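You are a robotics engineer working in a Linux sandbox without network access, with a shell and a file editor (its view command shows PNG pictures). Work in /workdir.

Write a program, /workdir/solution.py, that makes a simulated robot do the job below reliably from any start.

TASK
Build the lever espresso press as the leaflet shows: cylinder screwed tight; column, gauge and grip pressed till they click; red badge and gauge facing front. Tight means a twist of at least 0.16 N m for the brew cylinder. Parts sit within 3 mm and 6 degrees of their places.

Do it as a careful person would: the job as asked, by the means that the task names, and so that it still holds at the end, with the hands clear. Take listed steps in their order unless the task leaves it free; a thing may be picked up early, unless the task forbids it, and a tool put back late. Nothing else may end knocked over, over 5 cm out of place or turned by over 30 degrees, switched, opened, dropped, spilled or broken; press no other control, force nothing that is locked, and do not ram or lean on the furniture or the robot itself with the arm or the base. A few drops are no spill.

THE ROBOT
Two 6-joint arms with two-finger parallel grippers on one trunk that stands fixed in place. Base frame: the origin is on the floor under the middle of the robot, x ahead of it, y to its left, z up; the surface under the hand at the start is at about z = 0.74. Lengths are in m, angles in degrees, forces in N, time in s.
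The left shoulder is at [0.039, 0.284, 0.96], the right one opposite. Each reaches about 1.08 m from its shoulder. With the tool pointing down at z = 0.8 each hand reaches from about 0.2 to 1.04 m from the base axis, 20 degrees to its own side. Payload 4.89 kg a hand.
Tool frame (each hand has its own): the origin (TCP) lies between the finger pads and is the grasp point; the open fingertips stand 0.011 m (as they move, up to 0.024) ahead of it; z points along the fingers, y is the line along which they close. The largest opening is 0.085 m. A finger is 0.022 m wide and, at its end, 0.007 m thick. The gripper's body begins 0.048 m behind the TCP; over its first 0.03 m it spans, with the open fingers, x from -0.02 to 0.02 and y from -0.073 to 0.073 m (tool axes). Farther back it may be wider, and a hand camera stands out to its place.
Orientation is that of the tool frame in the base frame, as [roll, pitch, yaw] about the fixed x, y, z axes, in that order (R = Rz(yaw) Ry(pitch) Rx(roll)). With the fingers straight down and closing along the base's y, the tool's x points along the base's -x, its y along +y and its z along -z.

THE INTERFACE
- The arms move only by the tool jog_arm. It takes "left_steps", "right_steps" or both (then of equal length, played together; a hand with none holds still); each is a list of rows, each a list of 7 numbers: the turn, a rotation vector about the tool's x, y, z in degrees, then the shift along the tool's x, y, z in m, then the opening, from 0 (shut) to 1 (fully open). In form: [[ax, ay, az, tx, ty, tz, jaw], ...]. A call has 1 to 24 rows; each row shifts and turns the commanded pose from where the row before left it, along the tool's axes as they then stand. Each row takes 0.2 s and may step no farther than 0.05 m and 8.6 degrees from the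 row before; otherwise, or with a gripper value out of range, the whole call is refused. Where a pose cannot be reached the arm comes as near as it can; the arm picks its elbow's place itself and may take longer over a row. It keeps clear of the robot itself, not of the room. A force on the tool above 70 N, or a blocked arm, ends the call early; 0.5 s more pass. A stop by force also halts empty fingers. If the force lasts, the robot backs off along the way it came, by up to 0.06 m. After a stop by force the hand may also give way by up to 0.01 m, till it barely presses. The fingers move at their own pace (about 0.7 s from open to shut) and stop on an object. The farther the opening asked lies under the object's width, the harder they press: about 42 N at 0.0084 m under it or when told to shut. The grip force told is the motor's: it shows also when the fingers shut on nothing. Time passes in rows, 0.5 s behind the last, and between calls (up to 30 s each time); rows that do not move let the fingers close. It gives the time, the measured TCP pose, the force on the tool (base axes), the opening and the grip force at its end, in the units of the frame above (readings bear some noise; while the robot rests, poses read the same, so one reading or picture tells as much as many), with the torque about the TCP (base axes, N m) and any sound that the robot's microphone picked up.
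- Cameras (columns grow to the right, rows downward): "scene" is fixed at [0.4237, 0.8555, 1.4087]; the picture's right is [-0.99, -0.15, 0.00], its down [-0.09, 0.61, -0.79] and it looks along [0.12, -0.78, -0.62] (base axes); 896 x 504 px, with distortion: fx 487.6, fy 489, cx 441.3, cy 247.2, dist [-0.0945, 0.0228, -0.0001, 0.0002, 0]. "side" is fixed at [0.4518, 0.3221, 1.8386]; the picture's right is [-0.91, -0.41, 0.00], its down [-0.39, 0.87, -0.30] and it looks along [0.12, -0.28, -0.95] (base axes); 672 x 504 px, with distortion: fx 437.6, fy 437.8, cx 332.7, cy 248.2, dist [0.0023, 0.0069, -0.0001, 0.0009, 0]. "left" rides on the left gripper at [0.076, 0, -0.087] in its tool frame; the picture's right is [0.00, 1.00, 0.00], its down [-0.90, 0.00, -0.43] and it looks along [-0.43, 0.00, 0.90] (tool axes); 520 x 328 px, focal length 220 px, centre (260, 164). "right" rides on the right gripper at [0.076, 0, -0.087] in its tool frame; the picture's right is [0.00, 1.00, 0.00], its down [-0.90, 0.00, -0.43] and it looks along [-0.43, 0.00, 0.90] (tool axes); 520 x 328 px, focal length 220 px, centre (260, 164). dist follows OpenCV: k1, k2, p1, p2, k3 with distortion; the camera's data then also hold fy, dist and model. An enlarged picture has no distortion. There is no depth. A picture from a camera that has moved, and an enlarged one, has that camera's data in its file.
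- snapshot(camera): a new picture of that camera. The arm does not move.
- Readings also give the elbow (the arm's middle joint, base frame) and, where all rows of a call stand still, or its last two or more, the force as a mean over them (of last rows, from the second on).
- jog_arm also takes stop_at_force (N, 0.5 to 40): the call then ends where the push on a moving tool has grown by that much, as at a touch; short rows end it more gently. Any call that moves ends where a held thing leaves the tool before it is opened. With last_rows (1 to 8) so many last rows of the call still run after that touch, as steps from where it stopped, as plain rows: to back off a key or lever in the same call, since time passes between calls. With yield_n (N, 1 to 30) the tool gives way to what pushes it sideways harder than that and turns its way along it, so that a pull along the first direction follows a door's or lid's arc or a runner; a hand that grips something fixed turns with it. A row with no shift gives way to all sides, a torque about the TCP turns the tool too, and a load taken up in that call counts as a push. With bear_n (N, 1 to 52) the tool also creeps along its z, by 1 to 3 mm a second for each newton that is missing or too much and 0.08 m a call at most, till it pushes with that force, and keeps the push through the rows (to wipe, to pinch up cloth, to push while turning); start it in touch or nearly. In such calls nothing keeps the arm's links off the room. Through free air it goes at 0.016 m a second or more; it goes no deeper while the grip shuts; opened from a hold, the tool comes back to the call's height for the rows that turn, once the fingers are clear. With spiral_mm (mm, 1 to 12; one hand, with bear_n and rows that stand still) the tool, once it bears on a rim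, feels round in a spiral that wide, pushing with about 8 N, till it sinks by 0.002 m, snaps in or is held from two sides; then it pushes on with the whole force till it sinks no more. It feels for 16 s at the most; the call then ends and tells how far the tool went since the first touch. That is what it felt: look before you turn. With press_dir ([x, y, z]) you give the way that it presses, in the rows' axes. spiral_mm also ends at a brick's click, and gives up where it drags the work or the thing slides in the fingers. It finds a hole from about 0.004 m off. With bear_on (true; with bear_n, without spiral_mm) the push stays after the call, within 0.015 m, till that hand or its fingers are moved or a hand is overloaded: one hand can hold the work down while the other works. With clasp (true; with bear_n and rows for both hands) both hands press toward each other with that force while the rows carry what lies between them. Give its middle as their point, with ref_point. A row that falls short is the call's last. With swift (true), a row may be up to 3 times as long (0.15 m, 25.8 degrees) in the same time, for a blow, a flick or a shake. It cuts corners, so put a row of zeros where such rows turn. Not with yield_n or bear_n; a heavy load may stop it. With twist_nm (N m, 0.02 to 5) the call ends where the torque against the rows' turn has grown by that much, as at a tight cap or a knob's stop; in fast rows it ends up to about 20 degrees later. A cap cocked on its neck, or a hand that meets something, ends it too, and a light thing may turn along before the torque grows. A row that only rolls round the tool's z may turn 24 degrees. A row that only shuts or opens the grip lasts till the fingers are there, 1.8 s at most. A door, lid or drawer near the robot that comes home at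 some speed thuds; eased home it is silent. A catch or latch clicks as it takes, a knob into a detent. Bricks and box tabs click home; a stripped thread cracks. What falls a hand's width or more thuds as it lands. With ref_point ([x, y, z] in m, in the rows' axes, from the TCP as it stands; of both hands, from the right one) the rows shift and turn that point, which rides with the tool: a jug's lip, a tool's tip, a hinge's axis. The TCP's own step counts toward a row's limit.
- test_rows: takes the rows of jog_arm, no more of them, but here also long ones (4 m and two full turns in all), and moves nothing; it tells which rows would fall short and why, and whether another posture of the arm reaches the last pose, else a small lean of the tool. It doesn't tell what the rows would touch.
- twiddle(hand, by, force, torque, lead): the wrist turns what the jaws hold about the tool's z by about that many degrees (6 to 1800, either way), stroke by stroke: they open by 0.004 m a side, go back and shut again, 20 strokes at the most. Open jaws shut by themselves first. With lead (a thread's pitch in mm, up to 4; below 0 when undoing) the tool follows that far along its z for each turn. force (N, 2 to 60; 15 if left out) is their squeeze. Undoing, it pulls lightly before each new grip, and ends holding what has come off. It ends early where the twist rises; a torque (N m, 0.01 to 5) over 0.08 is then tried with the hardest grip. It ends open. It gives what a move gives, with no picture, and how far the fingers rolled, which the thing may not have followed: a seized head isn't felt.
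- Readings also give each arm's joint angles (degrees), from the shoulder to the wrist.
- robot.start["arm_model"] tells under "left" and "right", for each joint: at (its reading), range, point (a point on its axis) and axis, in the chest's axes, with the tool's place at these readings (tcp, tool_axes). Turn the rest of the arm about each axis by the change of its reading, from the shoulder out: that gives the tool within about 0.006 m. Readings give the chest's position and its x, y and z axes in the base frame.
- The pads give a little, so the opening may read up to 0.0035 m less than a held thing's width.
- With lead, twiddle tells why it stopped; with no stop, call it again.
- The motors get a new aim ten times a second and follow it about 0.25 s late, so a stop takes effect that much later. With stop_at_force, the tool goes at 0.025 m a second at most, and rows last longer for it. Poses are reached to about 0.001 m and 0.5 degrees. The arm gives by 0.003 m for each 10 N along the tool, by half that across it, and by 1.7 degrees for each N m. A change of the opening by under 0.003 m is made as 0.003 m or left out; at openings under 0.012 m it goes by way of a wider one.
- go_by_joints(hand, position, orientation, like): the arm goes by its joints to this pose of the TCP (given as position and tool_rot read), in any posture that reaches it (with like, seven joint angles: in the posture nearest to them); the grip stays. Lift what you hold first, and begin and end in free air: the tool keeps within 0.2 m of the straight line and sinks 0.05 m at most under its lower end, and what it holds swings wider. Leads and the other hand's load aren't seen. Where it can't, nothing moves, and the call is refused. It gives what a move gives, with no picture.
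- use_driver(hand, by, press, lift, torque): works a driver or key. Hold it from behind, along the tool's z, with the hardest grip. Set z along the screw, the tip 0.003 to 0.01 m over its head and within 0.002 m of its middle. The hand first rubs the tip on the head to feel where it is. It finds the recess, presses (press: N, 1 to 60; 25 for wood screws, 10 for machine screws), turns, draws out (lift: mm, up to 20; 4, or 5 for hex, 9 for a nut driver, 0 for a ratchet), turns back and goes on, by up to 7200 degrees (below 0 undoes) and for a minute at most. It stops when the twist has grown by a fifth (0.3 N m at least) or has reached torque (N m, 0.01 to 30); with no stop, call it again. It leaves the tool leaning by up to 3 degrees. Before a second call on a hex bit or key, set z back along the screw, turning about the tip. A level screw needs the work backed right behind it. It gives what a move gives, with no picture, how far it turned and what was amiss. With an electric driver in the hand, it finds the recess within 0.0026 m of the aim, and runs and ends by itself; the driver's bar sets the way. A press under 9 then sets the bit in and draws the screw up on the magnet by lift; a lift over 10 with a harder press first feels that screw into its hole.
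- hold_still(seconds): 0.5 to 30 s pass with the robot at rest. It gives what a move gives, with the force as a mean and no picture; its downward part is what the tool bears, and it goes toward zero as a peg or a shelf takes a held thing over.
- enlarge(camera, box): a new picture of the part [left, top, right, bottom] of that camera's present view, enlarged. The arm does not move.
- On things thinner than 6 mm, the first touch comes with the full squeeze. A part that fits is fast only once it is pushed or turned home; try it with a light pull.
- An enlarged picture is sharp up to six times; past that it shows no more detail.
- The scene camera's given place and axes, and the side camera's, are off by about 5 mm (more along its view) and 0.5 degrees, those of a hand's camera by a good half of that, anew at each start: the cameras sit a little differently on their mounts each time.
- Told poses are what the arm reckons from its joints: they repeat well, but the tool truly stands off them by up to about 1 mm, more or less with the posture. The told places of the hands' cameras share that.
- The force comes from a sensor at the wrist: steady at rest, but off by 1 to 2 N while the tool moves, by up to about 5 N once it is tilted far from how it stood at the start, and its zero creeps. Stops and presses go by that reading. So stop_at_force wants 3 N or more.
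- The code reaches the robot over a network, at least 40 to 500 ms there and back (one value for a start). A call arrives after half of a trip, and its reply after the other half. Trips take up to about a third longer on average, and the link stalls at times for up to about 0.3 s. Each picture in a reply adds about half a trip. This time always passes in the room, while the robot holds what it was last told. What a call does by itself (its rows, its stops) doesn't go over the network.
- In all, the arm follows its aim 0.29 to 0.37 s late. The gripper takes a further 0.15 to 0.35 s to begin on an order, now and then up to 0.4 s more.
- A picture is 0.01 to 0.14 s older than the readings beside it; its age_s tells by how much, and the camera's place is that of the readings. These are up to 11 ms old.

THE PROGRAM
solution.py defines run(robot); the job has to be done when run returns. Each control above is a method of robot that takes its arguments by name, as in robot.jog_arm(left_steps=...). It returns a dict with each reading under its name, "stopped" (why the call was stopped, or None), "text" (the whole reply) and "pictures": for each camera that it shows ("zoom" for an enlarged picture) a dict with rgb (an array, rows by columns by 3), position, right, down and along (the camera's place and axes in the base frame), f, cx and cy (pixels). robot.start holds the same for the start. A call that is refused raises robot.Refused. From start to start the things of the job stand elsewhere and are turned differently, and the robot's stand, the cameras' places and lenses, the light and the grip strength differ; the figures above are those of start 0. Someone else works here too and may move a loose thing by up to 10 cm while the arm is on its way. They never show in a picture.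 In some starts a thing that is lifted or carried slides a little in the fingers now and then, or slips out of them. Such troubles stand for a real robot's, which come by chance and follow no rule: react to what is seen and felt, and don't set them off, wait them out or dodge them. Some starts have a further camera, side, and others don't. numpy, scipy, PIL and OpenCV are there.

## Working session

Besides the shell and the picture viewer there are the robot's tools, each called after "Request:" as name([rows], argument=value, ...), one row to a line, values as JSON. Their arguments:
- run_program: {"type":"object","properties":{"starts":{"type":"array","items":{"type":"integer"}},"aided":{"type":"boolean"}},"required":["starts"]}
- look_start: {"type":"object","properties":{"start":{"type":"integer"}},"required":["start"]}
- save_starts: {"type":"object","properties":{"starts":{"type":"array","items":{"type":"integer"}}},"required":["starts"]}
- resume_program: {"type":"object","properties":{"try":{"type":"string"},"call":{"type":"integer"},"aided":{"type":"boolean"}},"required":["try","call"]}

Start 0 reads:
clock: 0.0
left_position: [0.5181, 0.2133, 0.9948]
left_tool_rot: [-180.0, 0.0, 180.0]
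left_force: [0.0, 0.0, 0.0]
left_moment: [0.0, 0.0, 0.0]
left_grip_width: 0.0852
left_finger_force: 0.2
left_joint angles: [8.8, 2.9, 0.0, 109.2, 112.1, 90.0, 8.8]
left_elbow: [0.08, 0.4099, 1.384]
right_position: [0.5614, -0.3639, 1.0612]
right_tool_rot: [180.0, 0.0, -180.0]
right_force: [0.0, 0.0, 0.0]
right_moment: [0.0, 0.0, 0.0]
right_grip_width: 0.0852
right_finger_force: 0.0
right_joint angles: [-9.0, 0.4, 0.0, 101.6, 102.0, 90.0, -9.0]
right_elbow: [0.0639, -0.4141, 1.385]
chest position: [-0.0001, -0.0001, 0.9599]
chest axes: [[1.0, 0.0, 0.0], [0.0, 1.0, 0.0], [0.0, 0.0, 1.0]]
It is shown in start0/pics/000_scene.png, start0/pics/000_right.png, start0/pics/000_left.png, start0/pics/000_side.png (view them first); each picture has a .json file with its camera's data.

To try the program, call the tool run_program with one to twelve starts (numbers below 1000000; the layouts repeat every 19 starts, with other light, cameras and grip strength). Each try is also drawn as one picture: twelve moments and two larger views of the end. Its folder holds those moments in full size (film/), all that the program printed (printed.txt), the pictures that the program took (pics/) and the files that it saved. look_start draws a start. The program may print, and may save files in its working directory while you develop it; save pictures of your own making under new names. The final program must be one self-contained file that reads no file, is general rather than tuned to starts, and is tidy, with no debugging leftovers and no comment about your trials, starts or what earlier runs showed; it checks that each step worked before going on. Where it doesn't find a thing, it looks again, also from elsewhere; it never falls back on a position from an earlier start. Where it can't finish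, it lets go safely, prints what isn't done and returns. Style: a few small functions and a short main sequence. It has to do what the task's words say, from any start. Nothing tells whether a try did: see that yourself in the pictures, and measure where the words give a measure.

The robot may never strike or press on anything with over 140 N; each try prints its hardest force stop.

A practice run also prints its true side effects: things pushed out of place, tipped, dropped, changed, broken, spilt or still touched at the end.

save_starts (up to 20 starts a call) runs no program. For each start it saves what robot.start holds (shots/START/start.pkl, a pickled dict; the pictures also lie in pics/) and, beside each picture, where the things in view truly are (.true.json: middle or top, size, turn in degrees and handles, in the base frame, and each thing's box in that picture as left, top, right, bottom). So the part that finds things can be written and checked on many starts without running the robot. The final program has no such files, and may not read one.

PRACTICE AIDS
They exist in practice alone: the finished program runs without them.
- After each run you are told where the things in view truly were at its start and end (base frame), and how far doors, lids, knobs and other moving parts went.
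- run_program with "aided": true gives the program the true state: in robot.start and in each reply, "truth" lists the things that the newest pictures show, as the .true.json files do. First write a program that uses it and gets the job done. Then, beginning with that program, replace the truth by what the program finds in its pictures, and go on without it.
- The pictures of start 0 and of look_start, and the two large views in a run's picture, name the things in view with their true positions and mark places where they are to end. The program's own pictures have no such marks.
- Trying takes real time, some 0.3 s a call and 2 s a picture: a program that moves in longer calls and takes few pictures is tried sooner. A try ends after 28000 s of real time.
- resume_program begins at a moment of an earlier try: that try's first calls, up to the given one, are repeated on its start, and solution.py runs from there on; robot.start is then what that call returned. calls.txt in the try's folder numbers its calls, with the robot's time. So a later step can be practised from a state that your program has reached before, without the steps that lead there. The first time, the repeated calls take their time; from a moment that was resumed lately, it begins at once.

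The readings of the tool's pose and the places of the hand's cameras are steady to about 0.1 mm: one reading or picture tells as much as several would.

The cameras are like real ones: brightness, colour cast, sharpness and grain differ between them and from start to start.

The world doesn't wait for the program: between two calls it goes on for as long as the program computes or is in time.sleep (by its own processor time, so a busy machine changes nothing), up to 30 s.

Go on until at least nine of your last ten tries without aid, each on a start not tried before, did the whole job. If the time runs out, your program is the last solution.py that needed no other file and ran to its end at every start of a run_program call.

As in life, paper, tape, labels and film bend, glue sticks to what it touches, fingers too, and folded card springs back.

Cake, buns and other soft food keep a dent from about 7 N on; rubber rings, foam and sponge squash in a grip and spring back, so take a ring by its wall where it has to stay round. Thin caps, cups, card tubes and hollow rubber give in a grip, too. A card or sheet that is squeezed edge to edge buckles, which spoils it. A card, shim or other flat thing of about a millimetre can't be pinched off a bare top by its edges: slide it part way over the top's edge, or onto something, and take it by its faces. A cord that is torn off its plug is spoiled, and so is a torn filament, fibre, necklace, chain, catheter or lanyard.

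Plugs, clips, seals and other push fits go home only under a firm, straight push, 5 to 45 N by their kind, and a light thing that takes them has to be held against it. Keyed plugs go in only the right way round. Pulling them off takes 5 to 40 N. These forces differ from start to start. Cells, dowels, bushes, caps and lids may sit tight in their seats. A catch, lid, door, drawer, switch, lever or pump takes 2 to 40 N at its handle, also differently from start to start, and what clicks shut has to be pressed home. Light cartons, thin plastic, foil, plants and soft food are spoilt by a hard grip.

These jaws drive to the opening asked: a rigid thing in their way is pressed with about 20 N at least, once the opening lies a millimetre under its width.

```bash
cd /workdir; ls -laR . | head -50; cat start0/pics/*.json; nproc; python3 -c "import numpy, scipy, cv2, PIL; print(numpy.__version__, scipy.__version__, cv2.__version__, PIL.__version__)"; python3 --version
```

```text
.:
total 16
drwxr-xr-x  4 agent agent 4096 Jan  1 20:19 .
drwxr-xr-x 22 root  root  4096 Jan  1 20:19 ..
drwxr-xr-x  2 agent agent 4096 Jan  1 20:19 pics
drwxr-xr-x  3 agent agent 4096 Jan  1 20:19 start0

./pics:
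total 8
drwxr-xr-x 2 agent agent 4096 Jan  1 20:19 .
drwxr-xr-x 4 agent agent 4096 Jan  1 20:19 ..

./start0:
total 12
drwxr-xr-x 3 agent agent 4096 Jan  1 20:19 .
drwxr-xr-x 4 agent agent 4096 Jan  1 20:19 ..
drwxr-xr-x 2 agent agent 4096 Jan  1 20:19 pics

./start0/pics:
total 1604
drwxr-xr-x 2 agent agent   4096 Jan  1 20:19 .
drwxr-xr-x 3 agent agent   4096 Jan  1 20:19 ..
-rw-r--r-- 1 agent agent    191 Jan  1  1970 000_left.json
-rw-r--r-- 1 agent agent 277238 Jan  1  1970 000_left.png
-rw-r--r-- 1 agent agent    194 Jan  1  1970 000_right.json
-rw-r--r-- 1 agent agent 263497 Jan  1  1970 000_right.png
-rw-r--r-- 1 agent agent    276 Jan  1  1970 000_scene.json
-rw-r--r-- 1 agent agent 608262 Jan  1  1970 000_scene.png
-rw-r--r-- 1 agent agent    276 Jan  1  1970 000_side.json
-rw-r--r-- 1 agent agent 461122 Jan  1  1970 000_side.png
{"position": [0.4422, 0.2132, 1.0815], "right": [-0.0, 1.0, 0.0013], "down": [0.9033, -0.0006, 0.429], "along": [0.429, 0.0011, -0.9033], "f": 220.3, "cx": 260.0, "cy": 164.0, "age_s": 0.046}{"position": [0.4859, -0.3627, 1.148], "right": [0.0005, 1.0, 0.0014], "down": [0.9032, -0.0011, 0.4291], "along": [0.4291, 0.001, -0.9032], "f": 220.3, "cx": 260.0, "cy": 164.0, "age_s": 0.038}{"position": [0.4237, 0.8555, 1.4087], "right": [-0.988, -0.1543, 0.0], "down": [-0.0949, 0.6078, -0.7884], "along": [0.1217, -0.779, -0.6151], "f": 487.6, "cx": 441.3, "cy": 247.2, "fy": 489.0, "dist": [-0.0945, 0.0228, -0.0001, 0.0002, 0], "model": "radial", "age_s": 0.103}{"position": [0.4518, 0.3221, 1.8386], "right": [-0.9125, -0.409, 0.0], "down": [-0.3899, 0.8699, -0.3022], "along": [0.1236, -0.2758, -0.9532], "f": 437.6, "cx": 332.7, "cy": 248.2, "fy": 437.8, "dist": [0.0023, 0.0069, -0.0001, 0.0009, 0], "model": "radial", "age_s": 0.101}2
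2.3.5 1.16.1 4.12.0 12.3.0
Python 3.13.15
```

View /workdir/start0/pics/000_scene.png

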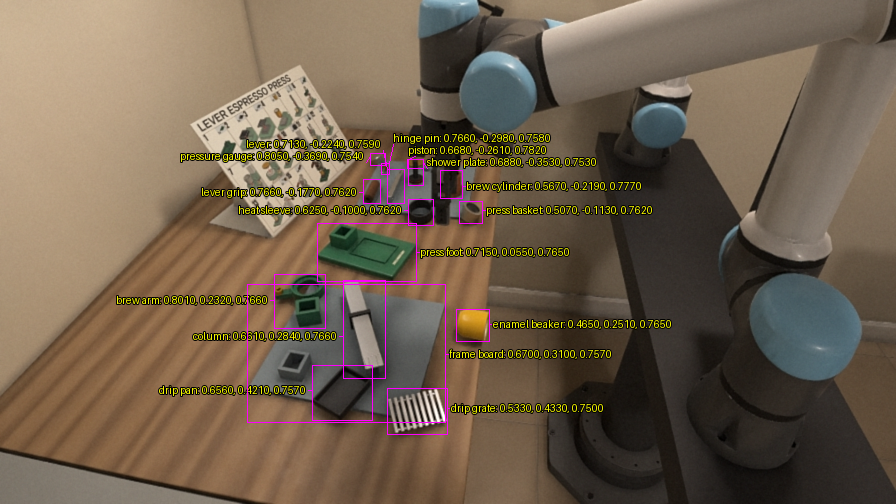

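View /workdir/start0/pics/000_right.png

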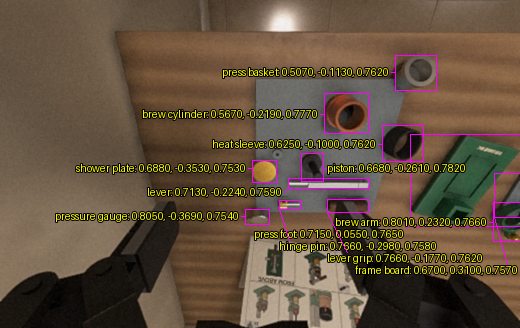

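View /workdir/start0/pics/000_left.png

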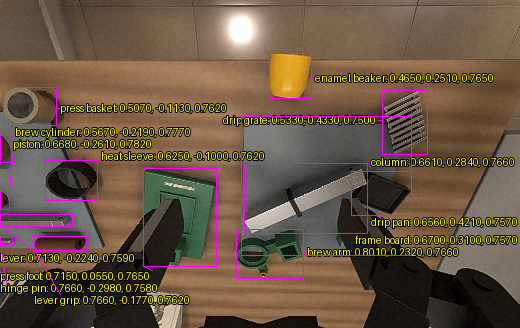

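View /workdir/start0/pics/000_side.png

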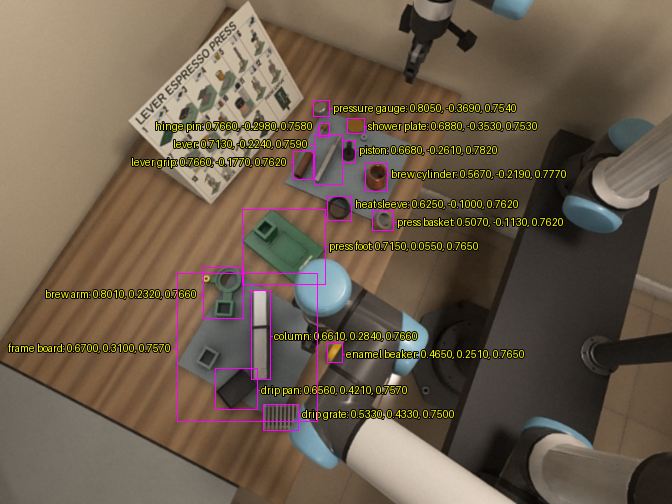

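Request:
save_starts(starts=[0,1,2,3,4,5,6,7,8,9,10,11,12,13,14,15,16,17,18])

```text
shots/0: start.pkl, pics/000_scene.true.json, pics/000_right.true.json, pics/000_left.true.json, pics/000_side.true.json
shots/1: start.pkl, pics/000_scene.true.json, pics/000_right.true.json, pics/000_left.true.json, pics/000_side.true.json
shots/2: start.pkl, pics/000_scene.true.json, pics/000_right.true.json, pics/000_left.true.json, pics/000_side.true.json
shots/3: start.pkl, pics/000_scene.true.json, pics/000_right.true.json, pics/000_left.true.json, pics/000_side.true.json
shots/4: start.pkl, pics/000_scene.true.json, pics/000_right.true.json, pics/000_left.true.json, pics/000_side.true.json
shots/5: start.pkl, pics/000_scene.true.json, pics/000_right.true.json, pics/000_left.true.json, pics/000_side.true.json
shots/6: start.pkl, pics/000_scene.true.json, pics/000_right.true.json, pics/000_left.true.json, pics/000_side.true.json
shots/7: start.pkl, pics/000_scene.true.json, pics/000_right.true.json, pics/000_left.true.json, pics/000_side.true.json
shots/8: start.pkl, pics/000_scene.true.json, pics/000_right.true.json, pics/000_left.true.json, pics/000_side.true.json
shots/9: start.pkl, pics/000_scene.true.json, pics/000_right.true.json, pics/000_left.true.json, pics/000_side.true.json
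shots/10: start.pkl, pics/000_scene.true.json, pics/000_right.true.json, pics/000_left.true.json, pics/000_side.true.json
shots/11: start.pkl, pics/000_scene.true.json, pics/000_right.true.json, pics/000_left.true.json, pics/000_side.true.json
shots/12: start.pkl, pics/000_scene.true.json, pics/000_right.true.json, pics/000_left.true.json, pics/000_side.true.json
shots/13: start.pkl, pics/000_scene.true.json, pics/000_right.true.json, pics/000_left.true.json, pics/000_side.true.json
shots/14: start.pkl, pics/000_scene.true.json, pics/000_right.true.json, pics/000_left.true.json, pics/000_side.true.json
shots/15: start.pkl, pics/000_scene.true.json, pics/000_right.true.json, pics/000_left.true.json, pics/000_side.true.json
shots/16: start.pkl, pics/000_scene.true.json, pics/000_right.true.json, pics/000_left.true.json, pics/000_side.true.json
shots/17: start.pkl, pics/000_scene.true.json, pics/000_right.true.json, pics/000_left.true.json, pics/000_side.true.json
shots/18: start.pkl, pics/000_scene.true.json, pics/000_right.true.json, pics/000_left.true.json, pics/000_side.true.json
```

```bash
cd /workdir; ls -R shots | head -40; ls pics | head; cat shots/0/pics/*scene.true.json 2>/dev/null || find . -name '*.true.json' | head
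```

```text
shots:
0
1
10
11
12
13
14
15
16
17
18
2
3
4
5
6
7
8
9

shots/0:
pics
start.pkl

shots/0/pics:
000_left.json
000_left.png
000_left.true.json
000_right.json
000_right.png
000_right.true.json
000_scene.json
000_scene.png
000_scene.true.json
000_side.json
000_side.png
000_side.true.json

shots/1:
{"time_s": 0.0, "things": [{"name": "press foot", "centre": [0.715, 0.055, 0.765], "size": [0.12, 0.185, 0.05], "yaw": -104.0, "tilt": 0, "foot_top_z": [0.74, 0.79], "box": [317, 223, 416, 281]}, {"name": "drip pan", "centre": [0.656, 0.421, 0.757], "size": [0.056, 0.08, 0.016], "yaw": 158.0, "tilt": 0, "foot_top_z": [0.749, 0.765], "box": [312, 365, 372, 420]}, {"name": "drip grate", "centre": [0.533, 0.433, 0.75], "size": [0.056, 0.08, 0.009], "yaw": 114.0, "tilt": 10, "foot_top_z": [0.739, 0.761], "box": [387, 388, 447, 434]}, {"name": "enamel beaker", "centre": [0.465, 0.251, 0.765], "size": [0.052, 0.051, 0.05], "yaw": 85.0, "tilt": 90, "foot_top_z": [0.74, 0.791], "box": [456, 309, 489, 341]}, {"name": "brew arm", "centre": [0.801, 0.232, 0.766], "size": [0.098, 0.127, 0.034], "yaw": 23.0, "tilt": 0, "foot_top_z": [0.749, 0.783], "box": [274, 274, 325, 328]}, {"name": "press basket", "centre": [0.507, -0.113, 0.762], "size": [0.049, 0.049, 0.031], "yaw": -32.0, "tilt": 26, "foot_top_z": [0.734, 0.791], "box": [459, 201, 482, 223]}, {"name": "shower plate", "centre": [0.688, -0.353, 0.753], "size": [0.047, 0.047, 0.009], "yaw": 128.0, "tilt": 0, "foot_top_z": [0.749, 0.758], "box": [407, 159, 423, 168]}, {"name": "heat sleeve", "centre": [0.625, -0.1, 0.762], "size": [0.059, 0.059, 0.03], "yaw": -7.0, "tilt": 14, "foot_top_z": [0.739, 0.784], "box": [408, 199, 433, 225]}, {"name": "piston", "centre": [0.668, -0.261, 0.782], "size": [0.038, 0.038, 0.065], "yaw": 152.0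, "tilt": 0, "foot_top_z": [0.749, 0.814], "box": [408, 159, 423, 185]}, {"name": "lever", "centre": [0.713, -0.224, 0.759], "size": [0.012, 0.019, 0.158], "yaw": 0.0, "tilt": 90, "foot_top_z": [0.749, 0.768], "box": [387, 169, 404, 203]}, {"name": "hinge pin", "centre": [0.766, -0.298, 0.758], "size": [0.018, 0.018, 0.044], "yaw": -180.0, "tilt": 90, "foot_top_z": [0.747, 0.768], "box": [381, 163, 389, 174]}, {"name": "column", "centre": [0.661, 0.284, 0.766], "size": [0.04, 0.036, 0.21], "yaw": -153.0, "tilt": 92, "foot_top_z": [0.744, 0.789], "box": [343, 280, 385, 378]}, {"name": "brew cylinder", "centre": [0.567, -0.219, 0.777], "size": [0.057, 0.057, 0.056], "yaw": 158.0, "tilt": 0, "foot_top_z": [0.749, 0.805], "box": [440, 170, 462, 198]}, {"name": "pressure gauge", "centre": [0.805, -0.369, 0.754], "size": [0.04, 0.018, 0.058], "yaw": -142.0, "tilt": 75, "foot_top_z": [0.731, 0.777], "box": [370, 153, 385, 165]}, {"name": "lever grip", "centre": [0.766, -0.177, 0.762], "size": [0.026, 0.026, 0.08], "yaw": 0.0, "tilt": 90, "foot_top_z": [0.747, 0.777], "box": [363, 179, 380, 203]}, {"name": "frame board", "centre": [0.67, 0.31, 0.757], "size": [0.26, 0.28, 0.034], "yaw": -93.0, "tilt": 0, "foot_top_z": [0.74, 0.774], "box": [247, 284, 445, 422]}]}
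```

```bash
cd /workdir; cat > truth_tab.py <<'E'
import json,glob,sys
for s in range(19):
    T={}
    for f in glob.glob(f'shots/{s}/pics/*.true.json'):
        for t in json.load(open(f))['things']:
            T[t['name']]=t
    print('start',s)
    for n in sorted(T):
        t=T[n]
        print('   %-16s'%n,t['centre'],t['size'],t['yaw'],t['tilt'],t['foot_top_z'],{k:v for k,v in t.items() if k not in('name','centre','size','yaw','tilt','foot_top_z','box')} or '')
E
python3 truth_tab.py | head -75
python3 -c "
import pickle
d=pickle.load(open('shots/0/start.pkl','rb'))
for k,v in d.items():
    if k!='pictures': print(k,':',v)
"
```

```text
start 0
   brew arm         [0.801, 0.232, 0.766] [0.098, 0.127, 0.034] 23.0 0 [0.749, 0.783] 
   brew cylinder    [0.567, -0.219, 0.777] [0.057, 0.057, 0.056] 158.0 0 [0.749, 0.805] 
   column           [0.661, 0.284, 0.766] [0.04, 0.036, 0.21] -153.0 92 [0.744, 0.789] 
   drip grate       [0.533, 0.433, 0.75] [0.056, 0.08, 0.009] 114.0 10 [0.739, 0.761] 
   drip pan         [0.656, 0.421, 0.757] [0.056, 0.08, 0.016] 158.0 0 [0.749, 0.765] 
   enamel beaker    [0.465, 0.251, 0.765] [0.052, 0.051, 0.05] 85.0 90 [0.74, 0.791] 
   frame board      [0.67, 0.31, 0.757] [0.26, 0.28, 0.034] -93.0 0 [0.74, 0.774] 
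   heat sleeve      [0.625, -0.1, 0.762] [0.059, 0.059, 0.03] -7.0 14 [0.739, 0.784] 
   hinge pin        [0.766, -0.298, 0.758] [0.018, 0.018, 0.044] -180.0 90 [0.747, 0.768] 
   lever            [0.713, -0.224, 0.759] [0.012, 0.019, 0.158] 0.0 90 [0.749, 0.768] 
   lever grip       [0.766, -0.177, 0.762] [0.026, 0.026, 0.08] 0.0 90 [0.747, 0.777] 
   piston           [0.668, -0.261, 0.782] [0.038, 0.038, 0.065] 152.0 0 [0.749, 0.814] 
   press basket     [0.507, -0.113, 0.762] [0.049, 0.049, 0.031] -32.0 26 [0.734, 0.791] 
   press foot       [0.715, 0.055, 0.765] [0.12, 0.185, 0.05] -104.0 0 [0.74, 0.79] 
   pressure gauge   [0.805, -0.369, 0.754] [0.04, 0.018, 0.058] -142.0 75 [0.731, 0.777] 
   shower plate     [0.688, -0.353, 0.753] [0.047, 0.047, 0.009] 128.0 0 [0.749, 0.758] 
start 1
   brew arm         [0.735, 0.244, 0.766] [0.098, 0.127, 0.034] -61.0 0 [0.749, 0.783] 
   brew cylinder    [0.638, -0.344, 0.777] [0.057, 0.057, 0.056] -53.0 0 [0.749, 0.805] 
   column           [0.835, 0.394, 0.763] [0.04, 0.036, 0.21] -31.0 87 [0.736, 0.79] 
   drip grate       [0.597, 0.318, 0.753] [0.056, 0.08, 0.009] -90.0 0 [0.749, 0.758] 
   drip pan         [0.616, 0.45, 0.757] [0.056, 0.08, 0.016] 6.0 12 [0.74, 0.773] 
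   enamel beaker    [0.56, 0.217, 0.774] [0.052, 0.051, 0.05] 75.0 0 [0.749, 0.799] 
   heat sleeve      [0.703, -0.163, 0.764] [0.059, 0.059, 0.03] -89.0 0 [0.749, 0.779] 
   hinge pin        [0.826, -0.308, 0.758] [0.018, 0.018, 0.044] -179.0 90 [0.747, 0.768] 
   lever            [0.772, -0.234, 0.759] [0.012, 0.019, 0.158] 1.0 90 [0.749, 0.768] 
   lever board      [0.714, -0.251, 0.749] [0.26, 0.28, 0.019] -89.0 0 [0.74, 0.759] 
   lever grip       [0.824, -0.186, 0.762] [0.026, 0.026, 0.08] 1.0 90 [0.747, 0.777] 
   piston           [0.69, -0.243, 0.782] [0.038, 0.038, 0.065] 96.0 0 [0.749, 0.814] 
   press basket     [0.607, -0.157, 0.764] [0.049, 0.049, 0.031] 61.0 0 [0.749, 0.78] 
   press foot       [0.774, 0.033, 0.765] [0.12, 0.185, 0.05] 42.0 0 [0.74, 0.79] 
   pressure gauge   [0.796, -0.361, 0.758] [0.04, 0.018, 0.058] 8.0 90 [0.749, 0.767] 
   shower plate     [0.614, -0.247, 0.753] [0.047, 0.047, 0.009] -89.0 0 [0.749, 0.758] 
start 2
   brew arm         [0.82, 0.258, 0.766] [0.098, 0.127, 0.034] 68.0 0 [0.749, 0.783] 
   brew cylinder    [0.61, -0.381, 0.773] [0.057, 0.057, 0.056] -87.0 12 [0.738, 0.809] 
   column           [0.651, 0.384, 0.766] [0.04, 0.036, 0.21] -39.0 92 [0.744, 0.789] 
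   drip grate       [0.769, 0.423, 0.749] [0.056, 0.08, 0.009] -95.0 11 [0.739, 0.759] 
   drip pan         [0.585, 0.444, 0.756] [0.056, 0.08, 0.016] 158.0 11 [0.74, 0.773] 
   enamel beaker    [0.591, 0.134, 0.765] [0.052, 0.051, 0.05] -19.0 88 [0.738, 0.793] 
   heat sleeve      [0.655, -0.123, 0.764] [0.059, 0.059, 0.03] 170.0 0 [0.749, 0.779] 
   hinge pin        [0.846, -0.287, 0.758] [0.018, 0.018, 0.044] -176.0 90 [0.747, 0.768] 
   lever            [0.789, -0.216, 0.759] [0.012, 0.019, 0.158] 4.0 90 [0.749, 0.768] 
   lever board      [0.732, -0.235, 0.749] [0.26, 0.28, 0.019] -86.0 0 [0.74, 0.759] 
   lever grip       [0.839, -0.166, 0.762] [0.026, 0.026, 0.08] 3.0 90 [0.747, 0.777] 
   piston           [0.735, -0.056, 0.763] [0.038, 0.038, 0.065] -177.0 82 [0.732, 0.794] 
   press basket     [0.813, -0.357, 0.764] [0.049, 0.049, 0.031] -115.0 0 [0.749, 0.78] 
   press foot       [0.705, 0.034, 0.765] [0.12, 0.185, 0.05] -107.0 0 [0.74, 0.79] 
   pressure gauge   [0.704, -0.357, 0.758] [0.04, 0.018, 0.058] 42.0 90 [0.749, 0.767] 
   shower plate     [0.646, -0.202, 0.753] [0.047, 0.047, 0.009] -70.0 0 [0.749, 0.758] 
start 3
   brew arm         [0.673, 0.216, 0.766] [0.098, 0.127, 0.034] -130.0 0 [0.749, 0.783] 
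   brew cylinder    [0.478, -0.291, 0.777] [0.057, 0.057, 0.056] -98.0 0 [0.749, 0.805] 
   column           [0.671, 0.33, 0.766] [0.04, 0.036, 0.21] 85.0 94 [0.741, 0.791] 
   drip grate       [0.521, 0.275, 0.753] [0.056, 0.08, 0.009] -137.0 0 [0.749, 0.758] 
   drip pan         [0.456, 0.411, 0.757] [0.056, 0.08, 0.016] 173.0 0 [0.749, 0.765] 
   enamel beaker    [0.484, 0.181, 0.774] [0.052, 0.051, 0.05] -107.0 0 [0.749, 0.799] 
   frame board      [0.588, 0.302, 0.757] [0.26, 0.28, 0.034] -92.0 0 [0.74, 0.774] 
   heat sleeve      [0.574, -0.146, 0.764] [0.059, 0.059, 0.03] -98.0 0 [0.749, 0.779] 
   hinge pin        [0.69, -0.301, 0.758] [0.018, 0.018, 0.044] -177.0 90 [0.747, 0.768] 
   lever            [0.634, -0.229, 0.759] [0.012, 0.019, 0.158] 2.0 90 [0.749, 0.768] 
   lever grip       [0.685, -0.18, 0.762] [0.026, 0.026, 0.08] 2.0 90 [0.747, 0.777] 
   piston           [0.565, -0.248, 0.782] [0.038, 0.038, 0.065] -88.0 0 [0.749, 0.814] 
   press basket     [0.473, -0.124, 0.764] [0.049, 0.049, 0.031] -93.0 0 [0.749, 0.78] 
   press foot       [0.511, 0.034, 0.765] [0.12, 0.185, 0.05] -81.0 0 [0.74, 0.79] 
   pressure gauge   [0.552, -0.307, 0.76] [0.04, 0.018, 0.058] -138.0 94 [0.749, 0.771] 
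   shower plate     [0.638, -0.38, 0.752] [0.047, 0.047, 0.009] 125.0 28 [0.733, 0.77] 
start 4
   brew arm         [0.797, 0.221, 0.766] [0.098, 0.127, 0.034] -39.0 0 [0.749, 0.783] 
   brew cylinder    [0.597, -0.33, 0.777] [0.057, 0.057, 0.056] 131.0 0 [0.749, 0.805] 
   column           [0.738, 0.362, 0.766] [0.04, 0.036, 0.21] 151.0 93 [0.743, 0.789] 
   drip grate       [0.638, 0.294, 0.753] [0.056, 0.08, 0.009] 141.0 0 [0.749, 0.758] 
   drip pan         [0.509, 0.359, 0.757] [0.056, 0.08, 0.016] 49.0 0 [0.749, 0.765] 
   enamel beaker    [0.54, 0.201, 0.774] [0.052, 0.051, 0.05] -141.0 0 [0.749, 0.799] 
stopped : None
text : clock: 0.0
left_position: [0.5181, 0.2133, 0.9948]
left_tool_rot: [-180.0, 0.0, 180.0]
left_force: [0.0, 0.0, 0.0]
left_moment: [0.0, 0.0, 0.0]
left_grip_width: 0.0852
left_finger_force: 0.2
left_joint angles: [8.8, 2.9, 0.0, 109.2, 112.1, 90.0, 8.8]
left_elbow: [0.08, 0.4099, 1.384]
right_position: [0.5614, -0.3639, 1.0612]
right_tool_rot: [180.0, 0.0, -180.0]
right_force: [0.0, 0.0, 0.0]
right_moment: [0.0, 0.0, 0.0]
right_grip_width: 0.0852
right_finger_force: 0.0
right_joint angles: [-9.0, 0.4, 0.0, 101.6, 102.0, 90.0, -9.0]
right_elbow: [0.0639, -0.4141, 1.385]
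chest position: [-0.0001, -0.0001, 0.9599]
chest axes: [[1.0, 0.0, 0.0], [0.0, 1.0, 0.0], [0.0, 0.0, 1.0]]
clock : 0.0
left_position : [0.5181, 0.2133, 0.9948]
left_tool_rot : [-180.0, 0.0, 180.0]
left_force : [0.0, 0.0, 0.0]
left_moment : [0.0, 0.0, 0.0]
left_grip_width : 0.0852
left_finger_force : 0.2
left_joint angles : [8.8, 2.9, 0.0, 109.2, 112.1, 90.0, 8.8]
left_elbow : [0.08, 0.4099, 1.384]
right_position : [0.5614, -0.3639, 1.0612]
right_tool_rot : [180.0, 0.0, -180.0]
right_force : [0.0, 0.0, 0.0]
right_moment : [0.0, 0.0, 0.0]
right_grip_width : 0.0852
right_finger_force : 0.0
right_joint angles : [-9.0, 0.4, 0.0, 101.6, 102.0, 90.0, -9.0]
right_elbow : [0.0639, -0.4141, 1.385]
chest position : [-0.0001, -0.0001, 0.9599]
chest axes : [[1.0, 0.0, 0.0], [0.0, 1.0, 0.0], [0.0, 0.0, 1.0]]
arm_model : {'left': {'at': [8.82, 2.89, 0.0, 109.21, 112.07, 89.99, 8.81], 'range': [[-170.0, 170.0], [-95.0, 112.0], [0.0, 0.0], [2.0, 164.0], [-66.0, 273.0], [-170.0, 170.0], [-175.0, 175.0]], 'point': [[0.06, 0.42, 0.0], [0.0389, 0.2836, 0.0], [0.0389, 0.2836, 0.0], [0.0801, 0.4098, 0.4245], [0.439, 0.3541, 0.277], [0.4195, 0.2286, 0.277], [0.5183, 0.2133, 0.1769]], 'axis': [[0.0, 0.0, -1.0], [0.1533, 0.9882, 0.0], [0.0, 0.0, 0.0], [0.1533, 0.9882, 0.0], [-0.1533, -0.9882, 0.0], [0.9882, -0.1533, -0.0006], [0.0006, 0.0, 1.0]], 'slides': [False, False, False, False, False, False, False], 'tcp': [0.5182, 0.2133, 0.0349], 'tool_axes': [[-1.0, 0.0002, 0.0006], [0.0002, 1.0, 0.0], [-0.0006, 0.0, -1.0]]}, 'right': {'at': [-9.02, 0.43, 0.0, 101.58, 101.98, 90.0, -8.99], 'range': [[-170.0, 170.0], [-95.0, 112.0], [0.0, 0.0], [2.0, 164.0], [-66.0, 273.0], [-170.0, 170.0], [-175.0, 175.0]], 'point': [[0.06, -0.42, 0.0], [0.0816, -0.2837, 0.0], [0.0816, -0.2837, 0.0], [0.0642, -0.4136, 0.425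], [0.4429, -0.4737, 0.3435], [0.4628, -0.3483, 0.3435], [0.5616, -0.364, 0.2434]], 'axis': [[0.0, 0.0, 1.0], [0.1568, 0.9876, 0.0], [0.0, 0.0, 0.0], [0.1568, 0.9876, 0.0], [-0.1568, -0.9876, 0.0], [-0.9876, 0.1568, 0.0004], [-0.0003, 0.0001, -1.0]], 'slides': [False, False, False, False, False, False, False], 'tcp': [0.5615, -0.3639, 0.1014], 'tool_axes': [[-1.0, 0.0006, 0.0003], [0.0006, 1.0, 0.0001], [-0.0003, 0.0001, -1.0]]}}Traceback (most recent call last):
  File "/workdir/truth_tab.py", line 10, in <module>
    print('   %-16s'%n,t['centre'],t['size'],t['yaw'],t['tilt'],t['foot_top_z'],{k:v for k,v in t.items() if k not in('name','centre','size','yaw','tilt','foot_top_z','box')} or '')
    ~~~~~^^^^^^^^^^^^^^^^^^^^^^^^^^^^^^^^^^^^^^^^^^^^^^^^^^^^^^^^^^^^^^^^^^^^^^^^^^^^^^^^^^^^^^^^^^^^^^^^^^^^^^^^^^^^^^^^^^^^^^^^^^^^^^^^^^^^^^^^^^^^^^^^^^^^^^^^^^^^^^^^^^^^^^^^^^^^
BrokenPipeError: [Errno 32] Broken pipe
```

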